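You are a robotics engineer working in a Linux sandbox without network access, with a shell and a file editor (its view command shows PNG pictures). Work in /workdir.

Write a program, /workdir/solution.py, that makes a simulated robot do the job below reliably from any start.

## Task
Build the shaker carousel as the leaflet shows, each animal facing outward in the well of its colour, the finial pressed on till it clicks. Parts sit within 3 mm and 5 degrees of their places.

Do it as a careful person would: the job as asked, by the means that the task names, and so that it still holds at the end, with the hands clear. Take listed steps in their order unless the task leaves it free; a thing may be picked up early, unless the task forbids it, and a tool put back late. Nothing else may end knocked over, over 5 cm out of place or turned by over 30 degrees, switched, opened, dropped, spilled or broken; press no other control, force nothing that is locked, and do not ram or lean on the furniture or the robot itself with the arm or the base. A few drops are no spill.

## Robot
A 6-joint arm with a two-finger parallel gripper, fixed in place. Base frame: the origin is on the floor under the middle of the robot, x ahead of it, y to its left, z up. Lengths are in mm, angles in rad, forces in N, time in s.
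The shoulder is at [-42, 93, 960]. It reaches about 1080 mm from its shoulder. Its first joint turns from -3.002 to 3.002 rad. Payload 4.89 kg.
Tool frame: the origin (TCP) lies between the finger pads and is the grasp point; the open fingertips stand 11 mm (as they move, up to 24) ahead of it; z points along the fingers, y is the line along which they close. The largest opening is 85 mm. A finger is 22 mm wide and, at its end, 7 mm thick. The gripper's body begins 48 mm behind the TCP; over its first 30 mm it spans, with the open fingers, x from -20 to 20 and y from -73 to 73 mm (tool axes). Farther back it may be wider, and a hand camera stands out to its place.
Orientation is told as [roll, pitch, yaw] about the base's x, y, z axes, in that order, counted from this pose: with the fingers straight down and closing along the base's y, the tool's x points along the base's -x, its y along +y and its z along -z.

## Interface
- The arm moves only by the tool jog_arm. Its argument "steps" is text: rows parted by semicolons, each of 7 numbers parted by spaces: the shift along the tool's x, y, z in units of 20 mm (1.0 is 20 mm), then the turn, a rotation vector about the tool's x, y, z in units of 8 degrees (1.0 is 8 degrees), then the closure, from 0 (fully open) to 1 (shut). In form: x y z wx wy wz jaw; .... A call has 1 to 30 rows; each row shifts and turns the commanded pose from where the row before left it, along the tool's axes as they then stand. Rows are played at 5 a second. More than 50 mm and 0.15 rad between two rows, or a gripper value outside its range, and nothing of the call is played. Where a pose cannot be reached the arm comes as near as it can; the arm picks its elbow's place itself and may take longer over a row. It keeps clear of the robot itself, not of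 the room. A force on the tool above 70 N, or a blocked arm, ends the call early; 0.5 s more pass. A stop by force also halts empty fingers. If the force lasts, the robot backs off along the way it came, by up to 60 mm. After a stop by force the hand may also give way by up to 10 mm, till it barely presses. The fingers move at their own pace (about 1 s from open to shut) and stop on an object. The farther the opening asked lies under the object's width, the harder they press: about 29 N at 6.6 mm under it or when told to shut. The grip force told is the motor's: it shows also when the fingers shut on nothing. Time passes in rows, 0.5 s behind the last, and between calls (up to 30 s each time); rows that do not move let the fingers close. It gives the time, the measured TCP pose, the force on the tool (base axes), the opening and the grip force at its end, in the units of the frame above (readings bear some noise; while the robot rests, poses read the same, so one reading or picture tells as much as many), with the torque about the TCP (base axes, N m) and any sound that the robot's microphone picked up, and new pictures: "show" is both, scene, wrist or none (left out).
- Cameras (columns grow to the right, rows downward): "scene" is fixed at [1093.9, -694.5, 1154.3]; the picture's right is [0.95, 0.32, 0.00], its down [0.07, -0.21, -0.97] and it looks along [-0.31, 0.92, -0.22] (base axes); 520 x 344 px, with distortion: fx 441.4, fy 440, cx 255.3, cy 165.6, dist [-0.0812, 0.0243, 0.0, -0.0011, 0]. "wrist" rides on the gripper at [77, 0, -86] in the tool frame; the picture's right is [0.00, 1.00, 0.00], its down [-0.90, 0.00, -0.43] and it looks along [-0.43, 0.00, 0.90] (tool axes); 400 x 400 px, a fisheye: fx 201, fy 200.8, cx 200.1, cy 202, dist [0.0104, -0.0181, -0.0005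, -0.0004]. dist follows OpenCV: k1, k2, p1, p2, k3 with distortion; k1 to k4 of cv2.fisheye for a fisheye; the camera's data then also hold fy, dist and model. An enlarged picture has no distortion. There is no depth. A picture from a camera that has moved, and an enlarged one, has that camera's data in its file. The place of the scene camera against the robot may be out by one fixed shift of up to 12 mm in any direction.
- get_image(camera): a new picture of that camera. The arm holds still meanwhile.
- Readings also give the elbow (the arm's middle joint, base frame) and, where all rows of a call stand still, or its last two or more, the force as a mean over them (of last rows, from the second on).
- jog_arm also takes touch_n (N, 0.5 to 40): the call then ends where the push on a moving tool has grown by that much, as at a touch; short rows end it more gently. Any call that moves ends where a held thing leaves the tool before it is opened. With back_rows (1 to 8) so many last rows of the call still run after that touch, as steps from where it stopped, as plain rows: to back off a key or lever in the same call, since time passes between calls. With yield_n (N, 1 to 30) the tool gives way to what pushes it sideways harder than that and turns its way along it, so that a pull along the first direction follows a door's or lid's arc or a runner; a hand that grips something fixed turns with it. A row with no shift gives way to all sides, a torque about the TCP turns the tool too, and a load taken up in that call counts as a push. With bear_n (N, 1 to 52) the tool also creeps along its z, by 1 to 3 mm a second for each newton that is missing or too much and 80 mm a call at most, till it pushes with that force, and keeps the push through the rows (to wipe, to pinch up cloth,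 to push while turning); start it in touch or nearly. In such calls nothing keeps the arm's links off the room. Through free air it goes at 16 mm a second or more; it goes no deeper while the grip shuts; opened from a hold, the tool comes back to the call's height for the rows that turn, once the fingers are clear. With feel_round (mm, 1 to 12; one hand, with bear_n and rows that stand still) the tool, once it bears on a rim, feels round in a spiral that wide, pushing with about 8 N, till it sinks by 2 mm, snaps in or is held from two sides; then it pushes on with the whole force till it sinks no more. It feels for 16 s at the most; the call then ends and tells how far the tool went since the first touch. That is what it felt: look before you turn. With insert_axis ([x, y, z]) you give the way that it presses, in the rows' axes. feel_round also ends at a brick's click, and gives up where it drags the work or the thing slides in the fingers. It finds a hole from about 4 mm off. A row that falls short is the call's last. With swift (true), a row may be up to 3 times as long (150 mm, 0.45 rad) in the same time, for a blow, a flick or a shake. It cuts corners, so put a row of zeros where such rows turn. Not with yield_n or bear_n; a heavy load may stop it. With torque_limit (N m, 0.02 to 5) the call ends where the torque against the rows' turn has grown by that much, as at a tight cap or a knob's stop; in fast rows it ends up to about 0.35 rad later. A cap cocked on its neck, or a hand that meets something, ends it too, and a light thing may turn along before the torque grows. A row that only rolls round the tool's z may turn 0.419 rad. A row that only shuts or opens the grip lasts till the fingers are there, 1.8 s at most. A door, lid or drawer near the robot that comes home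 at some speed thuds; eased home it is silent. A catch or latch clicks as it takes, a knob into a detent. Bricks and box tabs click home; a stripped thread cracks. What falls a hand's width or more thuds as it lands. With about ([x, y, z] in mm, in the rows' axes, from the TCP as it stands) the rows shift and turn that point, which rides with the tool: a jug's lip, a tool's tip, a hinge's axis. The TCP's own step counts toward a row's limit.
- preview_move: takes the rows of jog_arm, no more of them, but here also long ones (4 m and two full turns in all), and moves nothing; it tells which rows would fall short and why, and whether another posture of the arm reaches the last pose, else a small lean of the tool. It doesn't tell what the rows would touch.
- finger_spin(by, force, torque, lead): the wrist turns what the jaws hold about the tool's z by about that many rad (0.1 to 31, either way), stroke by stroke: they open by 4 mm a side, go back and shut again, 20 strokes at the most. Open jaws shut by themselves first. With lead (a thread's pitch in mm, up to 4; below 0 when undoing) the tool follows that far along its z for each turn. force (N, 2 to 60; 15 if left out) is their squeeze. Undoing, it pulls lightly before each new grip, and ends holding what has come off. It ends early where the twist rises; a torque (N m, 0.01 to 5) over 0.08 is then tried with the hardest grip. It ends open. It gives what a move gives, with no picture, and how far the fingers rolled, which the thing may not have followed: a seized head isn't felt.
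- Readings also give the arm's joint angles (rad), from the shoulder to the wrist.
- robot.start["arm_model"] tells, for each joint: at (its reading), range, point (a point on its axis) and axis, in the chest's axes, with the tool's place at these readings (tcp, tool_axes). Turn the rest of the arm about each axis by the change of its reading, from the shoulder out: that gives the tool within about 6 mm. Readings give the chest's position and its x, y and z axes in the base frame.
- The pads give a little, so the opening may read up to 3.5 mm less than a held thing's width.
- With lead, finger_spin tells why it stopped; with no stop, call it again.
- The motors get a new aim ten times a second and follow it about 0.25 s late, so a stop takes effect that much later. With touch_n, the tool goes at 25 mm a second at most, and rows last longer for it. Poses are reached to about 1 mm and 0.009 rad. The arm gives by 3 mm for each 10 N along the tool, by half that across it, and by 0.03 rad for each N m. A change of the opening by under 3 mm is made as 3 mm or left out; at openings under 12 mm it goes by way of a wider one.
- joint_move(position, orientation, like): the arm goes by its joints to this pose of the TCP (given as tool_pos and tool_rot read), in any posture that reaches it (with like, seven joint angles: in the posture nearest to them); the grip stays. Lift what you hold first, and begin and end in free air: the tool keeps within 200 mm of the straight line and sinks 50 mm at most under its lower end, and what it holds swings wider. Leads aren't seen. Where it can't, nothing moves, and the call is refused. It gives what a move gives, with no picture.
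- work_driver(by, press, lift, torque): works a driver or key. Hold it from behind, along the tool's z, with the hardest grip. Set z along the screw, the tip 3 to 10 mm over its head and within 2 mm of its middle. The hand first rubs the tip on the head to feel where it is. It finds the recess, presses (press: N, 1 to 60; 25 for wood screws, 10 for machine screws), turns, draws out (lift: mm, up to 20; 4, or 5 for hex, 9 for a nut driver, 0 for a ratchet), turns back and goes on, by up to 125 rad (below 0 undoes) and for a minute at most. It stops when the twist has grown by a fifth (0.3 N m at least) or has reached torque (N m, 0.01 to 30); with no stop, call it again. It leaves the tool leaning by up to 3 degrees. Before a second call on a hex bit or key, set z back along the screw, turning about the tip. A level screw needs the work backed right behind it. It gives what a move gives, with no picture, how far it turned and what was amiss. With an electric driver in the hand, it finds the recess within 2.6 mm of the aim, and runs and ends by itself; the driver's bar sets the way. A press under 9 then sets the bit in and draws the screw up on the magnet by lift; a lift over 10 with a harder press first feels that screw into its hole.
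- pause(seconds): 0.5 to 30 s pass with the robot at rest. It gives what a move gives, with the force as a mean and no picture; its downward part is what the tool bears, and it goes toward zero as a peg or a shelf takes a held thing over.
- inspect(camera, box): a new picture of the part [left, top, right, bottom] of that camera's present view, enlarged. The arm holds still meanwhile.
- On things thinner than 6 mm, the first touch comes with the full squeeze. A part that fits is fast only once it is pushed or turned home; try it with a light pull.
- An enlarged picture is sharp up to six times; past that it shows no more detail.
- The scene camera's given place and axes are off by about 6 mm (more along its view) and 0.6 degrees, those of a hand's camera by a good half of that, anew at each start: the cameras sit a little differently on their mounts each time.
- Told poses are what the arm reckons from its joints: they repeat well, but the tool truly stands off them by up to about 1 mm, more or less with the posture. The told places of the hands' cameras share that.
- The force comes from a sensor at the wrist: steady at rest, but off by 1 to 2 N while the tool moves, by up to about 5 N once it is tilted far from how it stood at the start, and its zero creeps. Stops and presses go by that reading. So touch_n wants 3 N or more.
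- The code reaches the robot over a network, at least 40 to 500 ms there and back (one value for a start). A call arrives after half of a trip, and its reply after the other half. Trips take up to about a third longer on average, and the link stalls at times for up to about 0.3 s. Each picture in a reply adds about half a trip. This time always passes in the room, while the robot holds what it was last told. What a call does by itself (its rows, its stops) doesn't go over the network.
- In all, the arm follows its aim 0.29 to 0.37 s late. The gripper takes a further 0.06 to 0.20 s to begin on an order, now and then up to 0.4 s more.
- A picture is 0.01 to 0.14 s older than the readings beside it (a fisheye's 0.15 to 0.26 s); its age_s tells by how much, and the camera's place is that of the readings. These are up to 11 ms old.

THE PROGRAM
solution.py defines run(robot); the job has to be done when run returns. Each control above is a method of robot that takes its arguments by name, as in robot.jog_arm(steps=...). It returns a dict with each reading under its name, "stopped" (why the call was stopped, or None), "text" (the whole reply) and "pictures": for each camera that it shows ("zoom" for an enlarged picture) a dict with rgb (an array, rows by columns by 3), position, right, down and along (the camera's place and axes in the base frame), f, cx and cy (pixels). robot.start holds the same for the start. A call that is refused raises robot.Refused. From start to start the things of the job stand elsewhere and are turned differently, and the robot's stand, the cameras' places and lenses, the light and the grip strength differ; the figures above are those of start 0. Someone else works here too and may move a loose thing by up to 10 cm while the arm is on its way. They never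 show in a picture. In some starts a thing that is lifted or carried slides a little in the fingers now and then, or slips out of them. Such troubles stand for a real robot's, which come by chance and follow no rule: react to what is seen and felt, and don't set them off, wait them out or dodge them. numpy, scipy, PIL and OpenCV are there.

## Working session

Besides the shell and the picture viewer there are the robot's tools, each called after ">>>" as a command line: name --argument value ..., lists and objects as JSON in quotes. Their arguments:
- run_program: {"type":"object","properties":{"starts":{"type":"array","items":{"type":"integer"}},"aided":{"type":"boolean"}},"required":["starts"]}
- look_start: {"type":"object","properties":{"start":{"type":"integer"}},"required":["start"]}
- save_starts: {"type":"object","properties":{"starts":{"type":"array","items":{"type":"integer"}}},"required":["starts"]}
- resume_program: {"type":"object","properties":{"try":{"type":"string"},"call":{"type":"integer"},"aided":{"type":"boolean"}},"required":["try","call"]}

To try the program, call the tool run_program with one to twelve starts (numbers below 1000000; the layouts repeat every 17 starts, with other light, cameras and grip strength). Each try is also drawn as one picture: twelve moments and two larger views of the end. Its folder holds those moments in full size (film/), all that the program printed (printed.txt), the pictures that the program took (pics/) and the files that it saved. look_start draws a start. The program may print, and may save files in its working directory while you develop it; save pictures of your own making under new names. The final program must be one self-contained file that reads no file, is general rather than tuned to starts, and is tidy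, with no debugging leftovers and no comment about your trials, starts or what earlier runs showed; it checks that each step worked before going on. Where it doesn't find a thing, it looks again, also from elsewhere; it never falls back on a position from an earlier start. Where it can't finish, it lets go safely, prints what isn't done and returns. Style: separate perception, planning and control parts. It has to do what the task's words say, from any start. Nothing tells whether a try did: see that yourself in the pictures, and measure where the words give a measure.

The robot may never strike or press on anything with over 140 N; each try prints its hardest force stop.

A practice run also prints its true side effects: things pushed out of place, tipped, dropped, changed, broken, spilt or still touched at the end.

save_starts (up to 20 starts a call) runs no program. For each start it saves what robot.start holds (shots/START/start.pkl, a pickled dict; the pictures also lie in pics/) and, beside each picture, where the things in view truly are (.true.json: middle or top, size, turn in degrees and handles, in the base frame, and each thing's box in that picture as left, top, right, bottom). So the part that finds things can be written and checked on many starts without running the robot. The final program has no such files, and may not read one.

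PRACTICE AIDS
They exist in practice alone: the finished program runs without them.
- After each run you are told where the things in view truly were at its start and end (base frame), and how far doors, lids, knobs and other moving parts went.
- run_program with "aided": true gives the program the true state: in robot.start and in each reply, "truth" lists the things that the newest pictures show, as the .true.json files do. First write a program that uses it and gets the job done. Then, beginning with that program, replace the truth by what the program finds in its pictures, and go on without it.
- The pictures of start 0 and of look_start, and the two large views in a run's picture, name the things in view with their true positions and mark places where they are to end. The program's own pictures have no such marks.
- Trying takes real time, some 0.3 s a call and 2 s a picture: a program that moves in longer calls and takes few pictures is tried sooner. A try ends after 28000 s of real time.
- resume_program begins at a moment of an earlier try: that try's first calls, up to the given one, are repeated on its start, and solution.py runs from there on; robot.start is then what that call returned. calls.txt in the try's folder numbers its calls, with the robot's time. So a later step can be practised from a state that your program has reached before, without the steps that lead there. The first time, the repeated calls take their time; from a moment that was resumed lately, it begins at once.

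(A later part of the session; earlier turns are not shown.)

```bash
cd /workdir; cat dev/p3_perception.py dev/p3b_survey.py
```

```text
# ======================================================================================================
# Perception: fitting shapes to pictures
# ======================================================================================================

def camera_pose(picture):
    axes = np.column_stack([picture["right"], picture["down"], picture["along"]])
    return frame(picture["position"], Rotation.from_matrix(axes).as_matrix())


def hidden(points, eye, screens):
    """Which points lie behind one of the screens, each a shape with its pose."""
    result = np.zeros(len(points), bool)
    rays = unit(points - eye)
    for shape, pose in screens:
        middle = apply(pose, shape.middle) - eye
        near = ~result & (norm(np.cross(rays, middle)) < shape.reach)
        if near.any():
            local = inverse(pose)
            result[near] = shape.hides(apply(local, points[near]), apply(local, eye))
    return result


class Mount:
    """The pose of the hand's camera in the tool frame: as told, and as calibrated."""

    def __init__(self, told):
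        self.told = self.pose = told


class View:
    """An undistorted picture from the hand's camera."""

    DIRECTIONS = 8

    def __init__(self, picture, tool, mount, opening):
        self.rgb, self.tool, self.mount, self.opening = picture["rgb"], tool, mount, opening
        self.focal, self.centre = picture["f"], np.array([picture["cx"], picture["cy"]])
        self.size = np.array(self.rgb.shape[1::-1])
        self.image = cv2.GaussianBlur(np.sqrt(self.rgb.astype(np.float32) / 255), (0, 0), 0.8)

    @property
    def pose(self):
        return self.tool @ self.mount.pose

    @property
    def eye(self):
        return self.pose[:3, 3]

    def project(self, points):
        seen = apply(inverse(self.pose), points)
        return seen[..., :2] / np.maximum(seen[..., 2:], 1) * self.focal + self.centre

    def ray(self, pixels):
        plane = (pixels - self.centre) / self.focal
        return np.concatenate([plane, np.ones_like(plane[..., :1])], -1) @ self.pose[:3, :3].T

    def at_height(self, pixels, height):
        rays = self.ray(pixels)
        return self.eye + rays * (height - self.eye[2]) / rays[..., 2:]

    def scale(self, point):
        """Pixels for each mm at a point."""
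        return self.focal / max((point - self.eye) @ self.pose[:3, 2], 20)

    def shows(self, points, screens=()):
        pixels = self.project(points)
        inside = ((pixels > 3) & (pixels < self.size - 4)).all(1)
        return inside & ~hidden(points, self.eye, [(hand(self.opening), self.tool), *screens])

    def colours(self, points):
        x, y = np.clip(np.round(self.project(points)).astype(int), 0, self.size - 1).T
        return self.rgb[y, x].astype(float)

    def outline(self, shape, pose, screens=()):
        """The edges of a shape that this picture shows: points, their pixels and the normals there."""
        points, tangents = shape.outline(apply(inverse(pose), self.eye))
        points, tangents = apply(pose, points), tangents @ pose[:3, :3].T
        seen = self.shows(points, screens)
        pixels = self.project(points[seen])
        along = unit(self.project(points[seen] + 0.1 * tangents[seen]) - pixels)
        return points[seen], pixels, along[:, ::-1] * [1, -1]

    @cached_property
    def edge_maps(self):
        """At half size, for each direction: how clearly an edge runs square to it."""
        small = self.image[::2, ::2]
        dx, dy = cv2.Sobel(small, -1, 1, 0) / 8, cv2.Sobel(small, -1, 0, 1) / 8
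        maps = np.array([norm(dx * c + dy * s) for c, s in circle(2 * self.DIRECTIONS)[:self.DIRECTIONS]], np.float32)
        maps = (maps - np.roll(maps, self.DIRECTIONS // 2, 0)) / (maps.max(0) + 0.025)
        return np.array([cv2.GaussianBlur(edges, (0, 0), 0.9) for edges in maps])

    def slide(self, pixels, normals, reach):
        """The shift of an outline, of up to reach pixels, that lays it best on edges, and how well."""
        half = int(min(reach / 2, 70)) + 1
        maps = np.pad(self.edge_maps, ((0, 0), (half, half), (half, half)))
        directions = np.round(azimuth(normals.T) / np.pi * self.DIRECTIONS).astype(int) % self.DIRECTIONS
        votes = np.zeros((2 * half + 1, 2 * half + 1), np.float32)
        for (x, y), direction in zip(np.round(pixels / 2).astype(int), directions):
            votes += maps[direction, y:y + len(votes), x:x + len(votes)]
        y, x = np.unravel_index(votes.argmax(), votes.shape)
        return 2 * np.array([x - half, y - half]), votes.max() / (len(pixels) + 30)

    def sample(self, pixels):
        return cv2.remap(self.image, pixels.astype(np.float32), None, cv2.INTER_LINEAR, borderMode=cv2.BORDER_REPLICATE)

    def support(self, pixels, normals):
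        """How well an outline lies on edges that run its way: about 0.5 for a good fit."""
        crosswise, lengthwise = (norm(self.sample((pixels + way)[None]) - self.sample((pixels - way)[None]))
                                 for way in (normals, normals[:, ::-1] * [1, -1]))
        return float(np.sum((crosswise - lengthwise) / (np.hypot(crosswise, lengthwise) + 0.03)) / (len(pixels) + 10))

    def match(self, pixels, normals, reach):
        """For each point, how far along its normal the nearest clear edge lies, and how clear it is."""
        steps = np.arange(-reach - 1, reach + 1.01, 0.5)
        line = pixels[:, None] + steps[:, None] * normals[:, None]
        along = normals[:, None, ::-1] * [1, -1]
        profile = sum(self.sample(line + side * along) for side in (-1.5, 0, 1.5)) / 3
        slope = norm(profile[:, 2:] - profile[:, :-2])
        before, here, after, steps = slope[:, :-2], slope[:, 1:-1], slope[:, 2:], steps[2:-2]
        merit = np.minimum(here, 0.08) * (here >= before) * (here > after) * np.exp(-0.85 * (steps / reach) ** 2)
        best = np.arange(len(pixels)), merit.argmax(1)
        bend = before[best] - 2 * here[best] + after[best] - 1e-9
        offsets = steps[best[1]] + 0.25 * np.clip((before[best] - after[best]) / bend, -2, 2)
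        return offsets, np.clip((here[best] - 0.008) / 0.03, 0, 1) * (merit[best] > 0)


@dataclass
class Edges:
    """An outline matched to a picture. Gaps are in mm; moving a point along its pull closes its gap."""
    points: np.ndarray
    pulls: np.ndarray
    normals: np.ndarray
    gaps: np.ndarray
    weights: np.ndarray
    grain: float

    @classmethod
    def find(cls, view, shape, pose, screens, reach, offset):
        """Offset, in mm along the picture's axes, is where the outline is expected; reach is how far off it."""
        points, pixels, normals = view.outline(shape, pose, screens)
        if len(points) < 12:
            return None
        scale = view.scale(apply(pose, shape.middle))
        gaps, weights = view.match(pixels + offset * scale, normals, max(2.0, reach * scale))
        pulls = np.column_stack([((view.project(points + 0.1 * axis) - pixels) * normals).sum(1)
                                 for axis in np.eye(3)]) / 0.1 / scale
        return cls(points, pulls, normals, gaps / scale + normals @ offset, weights, max(0.25, 0.7 / scale))

    def motion(self, pivot):
        """How the gaps close with a shift of the points and a turn about the pivot."""
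        return np.hstack([self.pulls, np.cross(self.points - pivot, self.pulls)])


def solve_gaps(matches, motions, strayed, slack, reach, play):
    """Robust least squares. Each picture may also be off by about play mm, as the arm's readings are."""
    count = len(slack)
    stiffness = 1 / np.concatenate([slack, np.full(2 * len(matches), play)]) ** 2
    strayed = np.append(strayed, np.zeros(2 * len(matches)))
    step = np.zeros(len(stiffness))
    for tolerance in (3 * reach, reach / 2, reach / 3, reach / 3):
        normal, pull = np.diag(stiffness), -stiffness * strayed
        for index, (edges, motion) in enumerate(zip(matches, motions)):
            rows = np.hstack([motion, np.kron(np.eye(len(matches))[index], edges.normals)])
            misses = (edges.gaps - rows @ step) / max(tolerance, edges.grain)
            weights = edges.weights / (1 + misses ** 2) ** 2 / edges.grain ** 2 * 150 / (len(rows) + 150)
            normal, pull = normal + rows.T @ (rows * weights[:, None]), pull + rows.T @ (edges.gaps * weights)
        step = np.linalg.solve(normal, pull)
    return step[:count], step[count:].reshape(-1, 2)


@dataclass
class Fit:
    pose: np.ndarray
    support: float                      # how well the outline lies on edges, in the worst picture


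def best_of(fits):
    return max(fits, key=lambda fit: fit.support)


SEEN, CLEARLY_SEEN = 0.3, 0.42          # the least support of an outline for that
STANDS = np.array([20, 20, 0.3, 1e-4, 1e-4, 0.5])
IN_HAND = np.array([3, 3, 1, 0.1, 0.1, 0.15])
ON_CAROUSEL = np.array([10, 10, 0.5, 0.004, 0.004, 0.3])


def refine(shape, pose, views, screens=(), slack=STANDS, reaches=(2.0, 1.5, 1.0, 0.8, 0.6, 0.6)):
    """Moves a shape till its outline lies on the pictures' edges. Slack: how freely, in mm and rad."""
    strayed, offsets = np.zeros(6), np.zeros((len(views), 2))
    for reach in reaches:
        matches = [Edges.find(view, shape, pose, screens, reach, offset) for view, offset in zip(views, offsets)]
        if any(edges is None for edges in matches):
            return Fit(pose, 0.0)
        motions = [edges.motion(pose[:3, 3]) for edges in matches]
        step, offsets = solve_gaps(matches, motions, strayed, slack, reach, 0.3 if len(views) > 1 else 0.01)
        pose = shifted(turned_about(pose, pose[:3, 3], step[3:]), step[:3])
        strayed += step
    supports = []
    for view, offset in zip(views, offsets):
        _, pixels, normals = view.outline(shape, pose, screens)
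        supports.append(view.support(pixels + offset * view.scale(pose[:3, 3]), normals) if len(pixels) else 0.0)
    return Fit(pose, min(supports))


def search(shape, guesses, view, screens=(), reach=12.0, slack=STANDS, tries=4):
    """The best fit in one picture from several guesses, each of which may lie up to reach mm aside."""
    ranked = []
    for pose in guesses:
        _, pixels, normals = view.outline(shape, pose, screens)
        middle = apply(pose, shape.middle)
        shift, score = view.slide(pixels, normals, reach * view.scale(middle))
        ranked.append((score, shifted(pose, view.at_height(view.project(middle) + shift, middle[2]) - middle)))
    ranked.sort(key=lambda entry: -entry[0])
    return best_of(refine(shape, pose, [view], screens, slack) for _, pose in ranked[:tries])


def track(shape, likely, others, view, screens, slack):
    """The fit of a thing that probably has one of the likely poses, but may be off them or near one of the others."""
    near = best_of(refine(shape, pose, [view], screens, slack, (1.0, 1.0, 0.8, 0.6, 0.6)) for pose in likely)
    loose = [refine(shape, pose, [view], screens, slack, (4, 3, 2, 1.5, 1, 0.8, 0.6, 0.6)) for pose in likely]
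    far = best_of([*loose, search(shape, [*likely, *others], view, screens, 5, slack, 2 + len(others) // 8)])
    return far if far.support > near.support + 0.02 else near


def spun(pose, *angles):
    return [pose @ standing((0, 0, 0), angle) for angle in angles]


def adjust_mount(mount, views, foot):
    """Fits the camera's mount and the foot's place together. Returns the foot's pose."""
    slack = np.array([30, 30, 3, 4, 4, 4, 0.008, 0.008, 0.008])
    strayed = np.zeros(9)
    for reach in (None, None, 2.5, 2.0, 1.5, 1.0, 1.0, 0.8):
        if reach is None:
            scales = [view.scale(foot[:3, 3]) for view in views]
            offsets = [view.slide(*view.outline(FOOT.shape, foot)[1:], 25 * scale)[0] / scale
                       for view, scale in zip(views, scales)]
        matches = [Edges.find(view, FOOT.shape, foot, (), reach or 2.5, offset) for view, offset in zip(views, offsets)]
        motions = [np.hstack([edges.pulls, -edges.motion(view.eye) @ np.kron(np.eye(2), view.pose[:3, :3])])
                   for view, edges in zip(views, matches)]
        step, offsets = solve_gaps(matches, motions, strayed, slack, reach or 6.0, 0.3)
        foot, mount.pose = shifted(foot, step[:3]), mount.pose @ frame(step[3:6], turn(step[6:]))
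        strayed += step
    return foot


def calibrate(mount, views, foot):
    """Corrects the camera's mount from views of the foot from all round. Returns the foot's fit."""
    results = []
    for depth in (0, -5, 5):
        mount.pose = mount.told @ level(depth)
        results.append((refine(FOOT.shape, adjust_mount(mount, views, foot), views, reaches=(0.8, 0.8)), mount.pose))
    fit, mount.pose = max(results, key=lambda result: result[0].support)
    return fit


# ======================================================================================================
# Perception: a chart of the table
# ======================================================================================================

def hue(rgb):
    """Blue against red, and green against both, on a log scale: the same in light and shade."""
    red, green, blue = np.moveaxis(np.log(np.asarray(rgb, np.float32) + 4), -1, 0)
    return np.stack([blue - red, green - (red + blue) / 2], -1)


def commonest_hue(view, centre, radius):
    """The hue that most of a round patch of the table has."""
    patch = centre + np.vstack([r * circle(int(r)) for r in np.arange(20, radius, 8)]) @ np.eye(3)[:2]
    hues = hue(view.colours(patch[view.shows(patch)]))
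    scaled = hues / Sight.HUE_RANGE
    best = scaled[cKDTree(scaled).query_ball_point(scaled, 0.4, return_length=True).argmax()]
    return np.median(hues[norm(scaled - best) < 1], 0)


class Sight:
    """A wide view with its pixels sorted: bare table, something else, or hidden by a known thing."""

    HUE_RANGE = np.array([0.11, 0.045])

    def __init__(self, view, table_hue, height, screens):
        self.view = view
        rgb = cv2.GaussianBlur(view.rgb.astype(np.float32), (0, 0), 1.0)
        grey = rgb.mean(2)
        even = np.hypot(*np.gradient(np.log(grey + 4))) < 0.035
        alike = even & (norm((hue(rgb) - table_hue) / self.HUE_RANGE) < 1)
        bare = alike & (grey > 0.45 * np.median(grey[alike] if alike.any() else grey))
        for _ in range(2):
            share = cv2.GaussianBlur(bare.astype(np.float32), (0, 0), 20) + 1e-3
            self.light = (cv2.GaussianBlur(rgb * bare[..., None], (0, 0), 20) + 1e-3 * rgb[bare].mean(0)
                          if bare.any() else rgb + 1) / share[..., None]
            bare = alike & (grey > 0.66 * self.light.mean(2))
        labels, _ = ndimage.label(ndimage.binary_opening(bare, np.ones((2, 2))))
        bare = (labels > 0) & (np.bincount(labels.ravel())[labels] > 120)
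        coarse = np.stack(np.meshgrid(*(np.arange(1.5, size, 4) for size in view.size)), -1)
        blind = hidden(view.at_height(coarse, height).reshape(-1, 3), view.eye,
                       [(hand(view.opening), view.tool), *screens]).reshape(coarse.shape[:2])
        blind = np.kron(ndimage.binary_dilation(blind, iterations=2), np.ones((4, 4), bool))
        self.labels = np.dstack([bare & ~blind, ~bare & ~blind]).astype(np.uint8)
        self.tints = rgb / self.light

    def at(self, points):
        """Whether bare table is seen at these points, whether something else is, and its colour."""
        pixels = np.round(self.view.project(points)).astype(int)
        inside = ((pixels >= 0) & (pixels < self.view.size)).all(-1)
        x, y = np.moveaxis(np.clip(pixels, 0, self.view.size - 1), -1, 0)
        return self.labels[y, x, 0] * inside, self.labels[y, x, 1] * inside, self.tints[y, x]


@dataclass
class Blob:
    position: np.ndarray
    radius: float
    height: float
    colour: np.ndarray


class Chart:
    """What several sights show of the table's top: its extent, and where something stands on it."""

    CELL = 2.0

    def __init__(self, sights, height):
        self.sights, self.height = sights, height
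        eyes = np.array([sight.view.eye[:2] for sight in sights])
        low, high = eyes.min(0) - 480, eyes.max(0) + 480
        x, y = np.meshgrid(*(np.arange(a, b, self.CELL) for a, b in zip(low, high)))
        self.places = np.dstack([x, y, np.full_like(x, height)])
        bare, other = self.count(self.places)
        labels, _ = ndimage.label(ndimage.binary_opening(bare > 0, iterations=3))
        top = np.argwhere(labels == np.bincount(labels.ravel())[1:].argmax() + 1)[:, ::-1].astype(np.int32)
        self.table = cv2.fillConvexPoly(np.zeros(x.shape, np.uint8), cv2.convexHull(top), 1) > 0
        self.taken = ndimage.binary_opening(self.table & (bare == 0) & (other > 0), iterations=2)
        self.bare = self.table & (bare > 0)

    def count(self, points):
        """In how many sights these points lie before bare table, and in how many before something else."""
        return np.sum([sight.at(points)[:2] for sight in self.sights], 0)

    def within(self, centre, radius):
        return norm(self.places[..., :2] - centre[:2]) < radius

    def tops(self, places, limit):
        """How high something can be at these places, given where the table shows behind it."""
        levels = np.arange(4, limit, 4)
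        filled = self.count(places[:, None] + levels[:, None] * UP)[0] == 0
        return 2 + 4 * np.cumprod(filled, 1).sum(1)

    def peaks(self, mask, smallest):
        """Places and radii of circles that fill the mask, the largest first."""
        depth = ndimage.distance_transform_edt(mask) * self.CELL
        smooth, found = ndimage.gaussian_filter(depth, 1.5), []
        while depth.max() > smallest:
            cell = np.unravel_index(smooth.argmax(), smooth.shape)
            if depth[cell] > smallest:
                found.append((self.places[cell], depth[cell]))
            spent = self.within(self.places[cell], depth[cell] + 14)
            depth[spent] = smooth[spent] = 0
        return found

    def blob(self, position, radius):
        height = self.tops(position[None], 130)[0]
        ring = 0.4 * min(radius, 20) * circle(8) @ np.eye(3)[:2]
        points = position + np.vstack([ring + UP * share * min(height, 70) for share in (0.25, 0.45, 0.65)])
        colours = np.vstack([tints[other > 0] for _, other, tints in (sight.at(points) for sight in self.sights)])
        return Blob(position, radius, height, np.median(colours, 0) if len(colours) else np.ones(3))
```

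```bash
cd /workdir; cat dev/p3c_bench.py; cat dev/d.py dev/lg dev/sh dev/res dev/ed.py tmp/f1.py
```

```text
# ======================================================================================================
# Perception: which part is where
# ======================================================================================================

def colour_gap(colour, paint):
    """How unlike a colour is to a paint, both as shares of the table's colour; up to about 2 is alike."""
    seen, known = hue(150 * np.array([colour, paint]))
    shade = np.log(np.mean(colour) / np.mean(paint)) / 0.2
    return np.hypot(norm((seen - known) / ([0.08, 0.035] + 0.12 * np.abs(known))), shade)


def misfit(blob, part):
    """How unlike a blob of the chart is to a part."""
    wider, taller = blob.radius - 3 - norm(part.shape.skin[0]), blob.height - 18 - part.shape.height
    return colour_gap(blob.colour, part.colour) + min(np.hypot(wider / 4, taller / 20), 2.5)


def lying_poses(part, position, rolls, headings):
    """Poses of a part that lies on its side with its middle over a position."""
    shape, poses = part.shape, []
    centre = shape.skin.mean(0)
    for roll in np.arange(rolls) * 2 * np.pi / rolls:
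        choices = [turn([0, np.pi / 2 + pitch, 0]) @ turn(roll * UP) for pitch in np.linspace(-0.5, 0.5, 41)]
        axes = min(choices, key=lambda axes: ((centre - shape.skin) @ axes[2]).max())
        origin = -axes @ shape.middle * [1, 1, 0] - UP * (shape.skin @ axes[2]).min()
        poses += [standing(position, yaw) @ frame(origin, axes) for yaw in np.arange(headings) * 2 * np.pi / headings]
    return poses


def place_of(part, pose):
    """The point under a part's middle, on the level on which it rests."""
    return np.append(apply(pose, part.shape.middle)[:2], apply(pose, part.shape.skin)[:, 2].min())


def standing_poses(part, position):
    count = {0: 1, 1: 24}.get(part.folds, 8)
    return [standing(position, 2 * np.pi / max(part.folds, 1) * index / count) for index in range(count)]


def perched_poses(part, position):
    """Poses of a part that stands with one side on something low, as on a well's rim."""
    return [turned_about(pose, position + 18 * heading(side), 0.17 * heading(side + np.pi / 2))
            for pose, side in product(standing_poses(part, position), np.arange(6) * np.pi / 3)]


def is_upright(pose):
    return tilt_of(pose) < 0.3


USUAL_TABLE_HEIGHT = 740.0              # a first guess; the foot shows the true height


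class Bench:
    """What is known of the table and of the things on it."""

    def __init__(self, height):
        self.height, self.hue, self.chart = height, None, None
        self.poses = {}                 # of every part that has been found, and is not in the hand
        self.views = {}                 # the close look on which a loose part's pose rests
        self.last_seen = {}             # where a part was before it went missing
        self.built = []
        self.strangers = np.zeros((0, 3))

    def screens(self, *but):
        return [(part.shape, pose) for part, pose in self.poses.items() if part not in but]

    def points(self, parts):
        return np.vstack([np.zeros((0, 3))] + [apply(self.poses[part], part.shape.skin) for part in parts])

    def obstacles(self, *but):
        return np.vstack([self.strangers, self.points(part for part in self.poses if part not in but)])

    def ground(self, part):
        """The level on which a loose part rests."""
        level = place_of(part, self.poses[part])[2]
        return level if level > self.height + 4 else self.height

    def stands_on_table(self, pose):
        return is_upright(pose) and pose[2, 3] < self.height + 2

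    def slack(self, pose):
        """How a loose thing may differ from a guess of its pose."""
        return STANDS if self.stands_on_table(pose) else np.array([10, 10, 1.5, 0.2, 0.2, 0.4])

    def forget(self, part):
        if part in self.poses:
            self.last_seen[part] = self.poses.pop(part)[:3, 3]
        self.views.pop(part, None)

    def loose(self):
        return [part for part in self.poses if part not in self.built]

    def missing(self):
        return [part for part in STEPS if part not in self.poses]

    def gone(self):
        """The loose parts in whose places the chart shows bare table."""
        def is_gone(part):
            middle = apply(self.poses[part], part.shape.middle)
            radius = norm(part.shape.skin[0]) - 4 if is_upright(self.poses[part]) else 6
            return self.chart.bare[self.chart.within(middle, radius)].mean() > 0.15

        return list(filter(is_gone, self.loose()))

    def riders(self, part):
        """The built parts that rest on a part, directly or not."""
        return [rider for other in self.built if other.carrier is part for rider in [other, *self.riders(other)]]

    def stances(self, part):
        """How a part of the stack may stand: level or, as the small tray may under a one-sided load, tipped."""
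        upright = standing(self.poses[FOOT][:3, 3] + part.storey * UP, yaw_of(self.poses[part]))
        load = sum((rider.seat[:3, 3] for rider in self.built if rider.carrier is part), np.zeros(3))
        axis = np.cross(UP, upright[:3, :3] @ load)
        if part is SMALL_TRAY and norm(axis) > 30:
            return [upright, turned_about(upright, apply(upright, -17 * UP), 0.06 * unit(axis))]
        return [upright]

    def update(self, part, pose):
        """A part of the stack has been measured anew: its axis is the carousel's, and what it bears goes with it."""
        if tilt_of(pose) < 0.03:
            shift = (pose[:3, 3] - self.poses[FOOT][:3, 3]) * [1, 1, 0]
            self.poses.update({other: shifted(self.poses[other], shift) for other in self.built})
        motion = pose @ inverse(self.poses[part])
        for other in [part, *self.riders(part)]:
            self.poses[other] = motion @ self.poses[other]

    def seat(self, part):
        """Where a part belongs. Both trays and the canopy are turned alike, as on the leaflet."""
        pose = self.poses[part.carrier] @ part.seat
        if part in (SMALL_TRAY, CANOPY):
            pose = pose @ standing((0, 0, 0), yaw_of(self.poses[LARGE_TRAY]) - yaw_of(pose))
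        return pose

    def draw_chart(self, views):
        carousel = [(part.shape, self.poses[part]) for part in self.built if len(self.built) > 1]
        self.chart = Chart([Sight(view, self.hue, self.height, carousel) for view in views], self.height)

    def hue_gaps(self, hues, paint):
        """How unlike these hues are to a paint's; up to about 2 is alike."""
        known = hue(150 * np.array(paint))
        return norm((hues - self.hue - known) / ([0.14, 0.06] + 0.3 * np.abs(known)))

    def hue_gap(self, view, points, paint):
        return self.hue_gaps(np.median(hue(view.colours(points)), 0), paint)

    def wears_its_colour(self, part, pose, view):
        """Whether the part's own colour is seen where it is thought to be."""
        points = apply(pose, part.shape.skin)
        points = points[view.shows(points, [(part.shape, raised(pose, -0.5)), *self.screens(part)])]
        return len(points) > 10 and (part.is_disc or self.hue_gap(view, points, part.colour) < 2.5)

    def turn_by_colour(self, part, pose, view):
        """Of the turns in which a disc's edges look the same, the one that its colours show."""
        def mismatch(turned):
            places = apply(turned, [place for place, _ in part.spots])
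            seen = view.shows(places, self.screens(part, *self.riders(part)))
            gaps = [min(self.hue_gap(view, place + 3 * circle(6) @ np.eye(3)[:2], paint), 5)
                    for place, (_, paint) in zip(places, part.spots)]
            return np.sum(seen * gaps)

        return min((pose @ standing((0, 0, 0), 2 * np.pi * index / part.folds) for index in range(part.folds)),
                   key=mismatch) if part.spots else pose

    def find_disc(self, part, slack=STANDS):
        """The pose of a disc that best fits a round patch of the chart, or None."""
        fits = []
        for place, radius in self.chart.peaks(self.unexplained(6), 50):
            if abs(radius - part.shape.radius) < 30:
                rim = place + part.shape.radius * circle(24) @ np.eye(3)[:2]
                view = max((sight.view for sight in self.chart.sights),
                           key=lambda view: view.shows(rim).sum() - norm(view.eye - place) / 100)
                fit = search(part.shape, standing_poses(part, place), view, reach=30, slack=slack, tries=3)
                if fit.support > SEEN:
                    fit.pose[2, 3] = self.height
                    fits.append(Fit(self.turn_by_colour(part, fit.pose, view), fit.support))
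        return best_of(fits).pose if fits else None

    def unexplained(self, margin):
        """The taken cells of the chart that no known part accounts for."""
        cells = self.chart.taken.copy()
        if self.poses:
            cells[cells] = cKDTree(self.points(self.poses)[:, :2]).query(self.chart.places[cells][:, :2])[0] > margin
        return cells

    def small_blobs(self):
        cells = self.unexplained(6)
        cells &= ~ndimage.binary_dilation(ndimage.binary_opening(cells, iterations=22), iterations=8)
        return [self.chart.blob(*peak) for peak in self.chart.peaks(cells, 7)]

    def traces(self, part, disc):
        """Places on a disc where the chart's pictures show a part's colour in place of the disc's, and how clearly."""
        pose, steps = self.poses[disc], np.arange(-disc.shape.radius, disc.shape.radius, 5)
        grid = np.dstack(np.meshgrid(steps, steps, [DECKS[disc]]))
        places = apply(pose, grid)
        points = places.reshape(-1, 3) + min(part.shape.height / 2, 14) * UP
        alike, seen = np.zeros((2, len(points)))
        for view in (sight.view for sight in self.chart.sights):
            shown, hues = view.shows(points, self.screens()), hue(view.colours(points))
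            behind, gaps = view.at_height(view.project(points), places[0, 0, 2]), self.hue_gaps(hues, part.colour)
            novel = gaps < self.hue_gaps(hues, disc.colour)
            for spot, paint in disc.spots:
                novel &= (norm(behind - apply(pose, spot)) > 30) | (self.hue_gaps(hues, paint) > gaps + 1)
            alike, seen = alike + shown * novel * np.exp(-gaps ** 2 / 4), seen + shown
        scores = ndimage.gaussian_filter((alike / (seen + 1)).reshape(grid.shape[:2]), 1.2)
        peaks = (scores == ndimage.maximum_filter(scores, 9)) & (scores > 0.15) & (norm(grid) < disc.shape.radius)
        return zip(places[peaks], scores[peaks])

    def leads(self, parts):
        """Places where small parts may be, each with how badly it fits them: the chart's blobs and, for a part
        that has gone missing, the traces on discs and its own seat."""
        leads = [(blob.position, {part: misfit(blob, part) for part in parts}) for blob in self.small_blobs()]
        for part in filter(self.last_seen.__contains__, parts):
            for disc in filter(self.poses.__contains__, DECKS):
                leads += [(place, {part: 6.5 - 6 * score}) for place, score in self.traces(part, disc)]
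            if part.carrier in self.built:
                leads.append((self.seat(part)[:3, 3], {part: 5.0}))
        return leads

    def guess_places(self, refuted, linkage):
        """Puts missing parts on record where they are likeliest to be, for a close look to bear out.
        Refuted lists each part and place that has proved wrong."""
        def cost(part, place, misfits):
            if linkage.radius(place) > 1100 or any(other is part and norm(place - at) < 20 for other, at in refuted):
                return 9
            distance = norm((place - self.last_seen.get(part, place))[:2])
            return min(misfits.get(part, 9) + np.clip(distance / 100 - 1, 0, 3), 9)

        for disc in [part for part in self.missing() if part.is_disc]:
            pose = self.find_disc(disc)
            if pose is None and disc.carrier in self.built and disc not in dict(refuted):
                pose = self.seat(disc)
            if pose is not None:
                self.poses[disc] = pose
        parts = [part for part in self.missing() if not part.is_disc]
        leads = self.leads(parts) if parts else []
        costs = np.reshape([cost(part, *lead) for part, lead in product(parts, leads)], (len(parts), len(leads)))
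        for row, column in zip(*linear_sum_assignment(costs)):
            if costs[row, column] < 9:
                self.poses[parts[row]] = standing(leads[column][0])

    def mark_strangers(self):
        """Whatever else stands on the table becomes an obstacle, as tall as it may be."""
        cells = ndimage.binary_opening(self.unexplained(16), iterations=5)
        places = self.chart.places[::4, ::4][cells[::4, ::4]]
        tops = self.chart.tops(places, 280)
        self.strangers = np.vstack([places[tops >= z] + z * UP for z in range(0, 280, 10)])

    def shows_intruder(self, view, place):
        """Whether a picture shows something on the table, close to a place, that is not on record."""
        cells = self.chart.within(place, 95) & ndimage.binary_erosion(self.chart.table, iterations=8)
        places = self.chart.places[cells]
        unknown = Sight(view, self.hue, self.height, self.screens()).at(places)[1] > 0
        if len(self.strangers):
            unknown &= cKDTree(unit(self.strangers - view.eye)).query(unit(places - view.eye))[0] > 0.06
        cells[cells] = unknown
        return ndimage.binary_erosion(cells, iterations=6).any()

    def grounded(self, part, pose, view):
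        """One picture tells little of distance: moves a pose along the line of sight till it rests on the table."""
        gap, ray = self.height - apply(pose, part.shape.skin)[:, 2].min(), apply(pose, part.shape.middle) - view.eye
        return shifted(pose, ray * gap / ray[2]) if abs(gap) < 6 and not is_upright(pose) else pose

    def identify(self, part, place, view):
        """The fit of a loose part near a place, standing or fallen, from a close look; or None."""
        screens, guesses = self.screens(part), standing_poses(part, place)
        fit = search(part.shape, guesses, view, screens, 18, self.slack(guesses[0]))
        if not part.is_disc and (fit.support < CLEARLY_SEEN or part is FINIAL):
            guesses = lying_poses(part, place, 10 if part.is_animal else 1, 20 if part.is_animal else 36)
            guesses += perched_poses(part, place) if place[2] > self.height + 4 else []
            fallen = search(part.shape, guesses, view, screens, 15 + part.shape.height / 4, self.slack(guesses[0]), 10)
            fit = best_of([fit, fallen])
        if fit.support > SEEN and self.wears_its_colour(part, fit.pose, view):
            return Fit(self.turn_by_colour(part, self.grounded(part, fit.pose, view), view), fit.support)
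        return None

    def cross_check(self, part, pose, views, ground):
        """The fit, not below the ground, on which two close looks agree; or None."""
        screens = self.screens(part)
        fit = refine(part.shape, pose, views, screens, self.slack(pose) * [1, 1, 2, 1, 1, 1],
                     (5, 4, 3, 2, 1.5, 1, 0.8, 0.6, 0.6))
        agreed = fit.support > SEEN and all(self.wears_its_colour(part, fit.pose, view) for view in views)
        return fit if agreed and place_of(part, fit.pose)[2] > ground - 4 else None
import pickle,sys,time,glob,os
for _f in sorted(glob.glob('/workdir/dev/p[0-9]*.py')): exec(compile(open(_f).read(),_f,'exec'))
sys.path.insert(0,'/workdir/tmp')
from grid import grid
np.set_printoptions(suppress=True,precision=2,linewidth=170)
def loadlog(run):
    D=pickle.load(open(f'/workdir/runs/{run}/log.pkl','rb'));m=Mount(D['told']);D['mount']=m;D['views']=[]
    if 'cal' in D:m.pose=D['cal']
    for e in D['log']:
        rgb=e['rgb'] if 'rgb' in e else np.zeros((400,400,3),np.uint8) if e['jpg'] is None else cv2.imdecode(e['jpg'],1)
        v=View(dict(rgb=rgb,f=e['f'],cx=e['c'][0],cy=e['c'][1]),e['tool'],m,e['opening']);v.tag=e['tag'];v.e=e;D['views'].append(v)
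    return D
def overlay(v,things,sc=2,screens=(),col=(255,255,0)):
    im=cv2.resize(v.rgb,None,fx=sc,fy=sc,interpolation=cv2.INTER_CUBIC)
    for shape,pose in things:
        for u in (v.outline(shape,pose,screens)[1]+.5)*sc-.5: cv2.circle(im,tuple(int(round(c*16)) for c in u),12,col,-1,cv2.LINE_AA,4)
    return im
RUNS=sorted(os.path.basename(p) for p in glob.glob('/workdir/runs/009_*'))
def loadold(run,c):
    cams=pickle.load(open('/workdir/tmp/cams.pkl','rb'));x=cams[c];out=[]
    told=frame([77,0,-86],np.column_stack([[0,1,0],unit([-.9028,0,-.43]),unit([-.43,0,.9028])]))
    m=Mount(told);m.pose=told@frame(x[:3],turn(x[3:]/100))
    for e in pickle.load(open(f'/workdir/runs/{run}/log.pkl','rb')):
        if 'model' in e['pic']:continue
        v=View(e['pic'],frame(e['p'],camera_pose(e['pic'])[:3,:3]@told[:3,:3].T),m,round(e['w']));v.tag=e['tag'];v.e=e;out.append(v)
    return out
PN={p.name:p for p in PARTS}
def load(run):
    return loadlog(os.path.basename(sorted(glob.glob(f'/workdir/runs/{run}*'))[0]))
def things(v,when='after'):
    s=v.e.get(when) or v.e['before'];out={PN[k]:q for k,q in s['poses'].items()}
    if s['load']:out[PN[s['load'][0]]]=v.tool@s['load'][1]
    return out
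def show(D,idx,sc=1.25,c=4,when='after',out='/workdir/tmp/a.png',marks=True):
    ims=[]
    for i in idx:
        v=D['views'][i];T=things(v,when);L=[(p.shape,q) for p,q in T.items()]
        im=cv2.resize(v.rgb,None,fx=sc,fy=sc,interpolation=cv2.INTER_CUBIC)
        for p,q in T.items() if marks else ():
            for u in (v.outline(p.shape,q,[(a.shape,b) for a,b in T.items() if a is not p])[1]+.5)*sc-.5: cv2.circle(im,tuple(int(round(c*16)) for c in u),9,(255,255,0) if p.colour[0]<1.0 else (0,0,255),-1,cv2.LINE_AA,4)
        ims.append(im)
    grid(ims,c,out,[f"{i} {D['views'][i].tag}" for i in idx])
#!/bin/bash
# lg run [from-pattern] [lines]
f=$(ls -d /workdir/runs/$1*|head -1)/log.txt
awk -v p="${2:-.}" '$0~p{s=1} s' $f | grep -Ev "jog_arm [0-9]+  \[.* w [0-9.]+ $" | grep -v "] picture" | sed -e 's/ \+/ /g' -e 's/^\[ */[/' -e 's/ [0-9]*s\]/]/' -e 's/\(search\|refine\|track\) //' | head -${3:-60} | cut -c1-${4:-190}
#!/usr/bin/env python3
import sys;sys.path.insert(0,'/workdir/dev')
from d import *
a=sys.argv;idx=[int(x) for x in a[2].split(',')]
show(load(a[1]),idx,sc=float(a[3]) if len(a)>3 else 1.2,c=min(len(idx),int(a[4]) if len(a)>4 else 4),marks=not(len(a)>5))
#!/bin/bash
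# res run part [nth] : build solution.py for resuming a try at the start of a part; prints the call number
cd /workdir; r=$(basename $(ls -d runs/$1*|head -1)); c=$(grep "=== add $2" runs/$r/log.txt | sed -n "${3:-1}p" | sed 's/^\[ *\([0-9]*\).*/\1/')
dev/build.sh dev/harness.py $4; python3 - <<P
import pickle,base64,zlib
D=pickle.load(open('runs/$r/log.pkl','rb'));S=[x for x in D['states'] if x['call']==$c][0];keep=set(S['sights'])|set(S['views'].values())
D['states']=[S];D['log']=[e if i in keep else dict(e,jpg=None,before=None,after=None,truth=None) for i,e in enumerate(D['log']) if e['call']<=$c]
s=open('solution.py').read().replace('RESUME=None',"RESUME=('$r',$c);_BLOB="+repr(base64.b64encode(pickle.dumps(D)).decode()));open('solution.py','w').write(s)
P
echo $r $c
def sub(f,a,b):
    f='/workdir/dev/'+f;s=open(f).read();assert s.count(a)==1,(f,a,s.count(a));open(f,'w').write(s.replace(a,b,1))
def between(f,a,b,new):
    f='/workdir/dev/'+f;s=open(f).read();assert s.count(a)==1,(f,a,s.count(a));i=s.index(a);j=s.index(b,i+len(a)) if b else len(s);open(f,'w').write(s[:i]+new+s[j:])
import sys;sys.path.insert(0,'/workdir/dev')
from d import *
def state(run,part,n=0):
    D=load(run);S=[x for x in D['states'] if x['part']==part][n]
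    b=Bench(S['height']);b.hue=S['hue'];b.draw_chart([D['views'][i] for i in S['sights']]);b.strangers=S['strangers']
    b.poses={PN[k]:q for k,q in S['poses'].items()};b.built=[PN[k] for k in S['built']]
    return D,S,b,Planner(Linkage(D['start']),b)
if __name__=='__main__':
    D,S,b,P=state('013','finial')
    p=b.poses[FINIAL];print(p,np.degrees(tilt_of(p)),P.linkage.radius(p[:3,3]),P.linkage.radius(b.poses[FOOT][:3,3]))
    G=P.grasps(FINIAL);print(len(G))
    around=P.surroundings(None,FINIAL)
    for c,g in G[:30]:
        t=p@g
        print(round(c,2),'lean',np.degrees(np.arccos(-g[2,2])).round(),'slant',np.degrees(np.arccos(-t[2,2])).round(),g[:3,3],P.clearances(t,38,around[0]),P.crowding(t,38,*around,60),P.best_goal(FINIAL,Transfer(g,38),P.seat_of(FINIAL),0)[1])
```

```bash
cd /workdir; dev/lg 022_start47 "=== add large tray" 60 200; dev/sh 022_start47 46,47,48,49,50,51 1.2 3
```

```text
[97 p40] === add large tray
[97 p40] transfer finial None
[97 p40] transfer finial ('lean 102 dir -180 open 38', [-15.2, 0.1, 5.4])
[100 p41] confirm finial sup 0.51 at [602.8 284.3 751.6] d [ 0.8 0.3 -1.6] rot [0.2 0.3 0. ]
[100 p41] confirm finial sup 0.51 at [602.5 284. 752.8] d [ 0.3 -0.1 -0.8] rot [ 0.1 -0.1 0. ]
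[102 p41] jog_arm 8 touch_n=6 [594.3, 281.3, 766.8] F [0.3, 0.6, -0.1] w 38.2 
[105 p42] measure_load sup 0.49 at [602.6 284.4 781.4] d [ 0.5 0.4 -0.9] rot [ 0.2 -1.9 0. ]
[107 p43] measure_load sup 0.53 at [586.8 318.5 792.4] d [ 0.1 -0. -0.4] rot [-0.1 -1.9 -0. ]
[108 p43] jog_arm 10 touch_n=4 [578.4, 324.7, 773.5] F [0.0, 0.4, -0.3] w 21.6 
[109 p43] jog_arm 10 touch_n=4 [578.7, 324.5, 767.3] F [0.6, 0.6, 0.2] w 21.6 stopped in row 8: TOUCH (line)
[114 p44] identify finial sup 0.16 at [573.7 328.9 740.2] d [-1.4 0. 0. ] rot [0. 0. 0.]
[114 p44] identify finial sup 0.55 at [586. 318.7 752.1] d [-0.7 -0.5 -1. ] rot [ 2.6 -4.4 0.3]
[116 p45] cross_check finial sup 0.50 at [585.1 318.9 753.6] d [-0.3 -0.1 0.6] rot [0.8 2.6 0.1]
[116 p45] === add large tray
[116 p45] transfer large tray ('lean 0 dir -158 open 48', [0.0, 0.0, 36.6])
[119 p46] confirm large tray sup 0.67 at [814.6 453.5 740.8] d [ 0.1 0.3 -0. ] rot [-0. 0. -0.]
[119 p46] confirm large tray sup 0.66 at [814.6 453.3 740.8] d [-0. -0.2 -0. ] rot [-0. 0. -0.]
[121 p46] jog_arm 6 touch_n=6 [815.4, 453.3, 777.4] F [0.2, 0.5, 0.5] w 47.5 
[124 p47] measure_load sup 0.35 at [814.5 452.9 770.6] d [ 0.1 -0.1 -0.2] rot [-0.2 -0.3 0.3]
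[124 p47] measure_load sup 0.39 at [817.4 451.8 765.2] d [ 3. -1.2 -1.6] rot [ 2.9 -4.8 0.7]
[126 p48] measure_built foot sup 0.58 at [747.3 197.9 740.5] d [ 0. 0.2 -0.4] rot [-0.1 -0.1 -0.4]
[128 p49] holds_as_before sup 0.44 at [747.5 198.7 835.6] d [-0. 0.6 1.2] rot [1.2 2.3 0.3]
[129 p49] jog_arm 1 touch_n=5 [741.1, 199.0, 876.4] F [0.6, 0.5, -1.5] w 30.2 
[130 p49] jog_arm 3 touch_n=4.5 [741.2, 199.3, 862.7] F [0.5, 0.5, -1.2] w 30.2 
[131 p49] jog_arm 9 touch_n=3.5 [741.5, 199.3, 854.4] F [0.4, -0.1, -1.1] w 30.2 
[132 p49] jog_arm 14 touch_n=4.5 [742.0, 198.8, 852.8] F [0.2, 0.5, -1.2] w 30.2 stopped in row 3: TOUCH (line)
[134 p49] jog_arm 13 touch_n=4.5 [742.0, 198.1, 852.2] F [2.8, -0.2, -0.5] w 30.2 stopped in row 3: TOUCH (line)
[136 p49] jog_arm 10 bear_n=8 feel_round=4 [744.6, 196.9, 841.2] F [1.3, 1.0, -0.1] w 30.2 went: [2.9, -1.2, -11.1] | stopped in row 10: it sank and bears again, or is held from two sides (meas)
[137 p49] jog_arm 9 touch_n=4.5 [744.7, 196.9, 840.7] F [1.3, 0.9, -1.5] w 30.2 stopped in row 3: TOUCH (line)
[142 p50] measure_built foot sup 0.64 at [747.2 198.3 740.6] d [-0.2 0.4 0.1] rot [-0. -0.1 0.2]
[144 p51] holds_as_before sup 0.44 at [747.5 198.3 835.7] d [-0. 0.7 1.4] rot [1.3 2.3 0.4]
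[145 p51] jog_arm 1 touch_n=5 [741.9, 199.1, 875.9] F [0.4, 0.6, -1.3] w 30.2 
[146 p51] jog_arm 3 touch_n=4.5 [741.8, 198.7, 863.1] F [0.8, 0.4, -1.5] w 30.2 
[147 p51] jog_arm 9 touch_n=3.5 [742.2, 199.2, 854.2] F [0.6, 0.7, -1.0] w 30.2 
[148 p51] jog_arm 14 touch_n=4.5 [742.1, 199.1, 852.8] F [0.4, 0.3, -1.4] w 30.2 stopped in row 3: TOUCH (line)
[150 p51] jog_arm 13 touch_n=4.5 [742.2, 199.4, 852.7] F [0.8, -1.3, -0.9] w 30.2 stopped in row 3: TOUCH (line)
[152 p51] jog_arm 10 bear_n=8 feel_round=6 [744.2, 197.7, 842.1] F [0.6, -0.1, 0.9] w 30.2 went: [2.2, -0.8, -10.1] | stopped in row 10: it sank and bears again, or is held from two sides (meas)
[153 p51] jog_arm 9 touch_n=4.5 [744.2, 197.7, 841.8] F [0.8, 0.4, -0.2] w 30.2 stopped in row 3: TOUCH (line)
[158 p52] measure_built foot sup 0.63 at [747.1 198.4 740.8] d [-0.1 0. 0.2] rot [-0. -0.1 0.4]
[160 p53] holds_as_before sup 0.44 at [747.1 198.6 835.6] d [-0.1 0.7 1.3] rot [1.4 2.2 0.4]
[161 p53] jog_arm 1 touch_n=5 [741.4, 199.4, 876.0] F [0.4, 0.0, -1.9] w 30.2 
[162 p53] jog_arm 3 touch_n=4.5 [741.7, 199.2, 862.6] F [0.2, 0.2, -1.3] w 30.2 
[163 p53] jog_arm 9 touch_n=3.5 [741.1, 198.8, 854.1] F [0.1, 0.2, -1.6] w 30.2 
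[164 p53] jog_arm 14 touch_n=4.5 [741.8, 198.7, 852.6] F [2.3, -0.3, -0.5] w 30.2 stopped in row 3: TOUCH (line)
[166 p53] jog_arm 13 touch_n=4.5 [741.8, 199.0, 853.0] F [0.7, 0.5, -0.6] w 30.2 stopped in row 3: TOUCH (line)
[168 p53] jog_arm 10 bear_n=8 feel_round=8 [744.1, 197.7, 842.0] F [1.3, 0.6, 0.0] w 30.2 went: [2.2, -1.3, -10.7] | stopped in row 10: it sank and bears again, or is held from two sides (meas)
[169 p53] jog_arm 9 touch_n=4.5 [744.1, 197.7, 842.0] F [0.9, 0.5, 0.6] w 30.2 stopped in row 3: TOUCH (line)
[172 p53] TROUBLE the large tray does not go in
[172 p53] TROUBLE the large tray cannot be put there as it is held
[172 p53] TROUBLE the large tray cannot be put there as it is held
[172 p53] TROUBLE the large tray cannot be put there as it is held
[172 p53] TROUBLE the large tray cannot be put there as it is held
[172 p53] TROUBLE the large tray cannot be put there as it is held
[172 p53] TROUBLE the large tray cannot be put there as it is held
[172 p53] TROUBLE the large tray cannot be put there as it is held
[172 p53] TROUBLE the large tray cannot be put there as it is held
[172 p53] TROUBLE the large tray cannot be put there as it is held
[173 p53] jog_arm 30 touch_n=4 [743.9, 197.6, 851.6] F [0.5, 0.5, -2.0] w 30.2 stopped in row 13: TOUCH (line)
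[175 p53] PRINT Not done: the large tray, the white hen, the blue rabbit, the green owl, the pink pig, the brown bear, the black cat, the orange fox, the thick column, the small tray, the yellow hen, 
```

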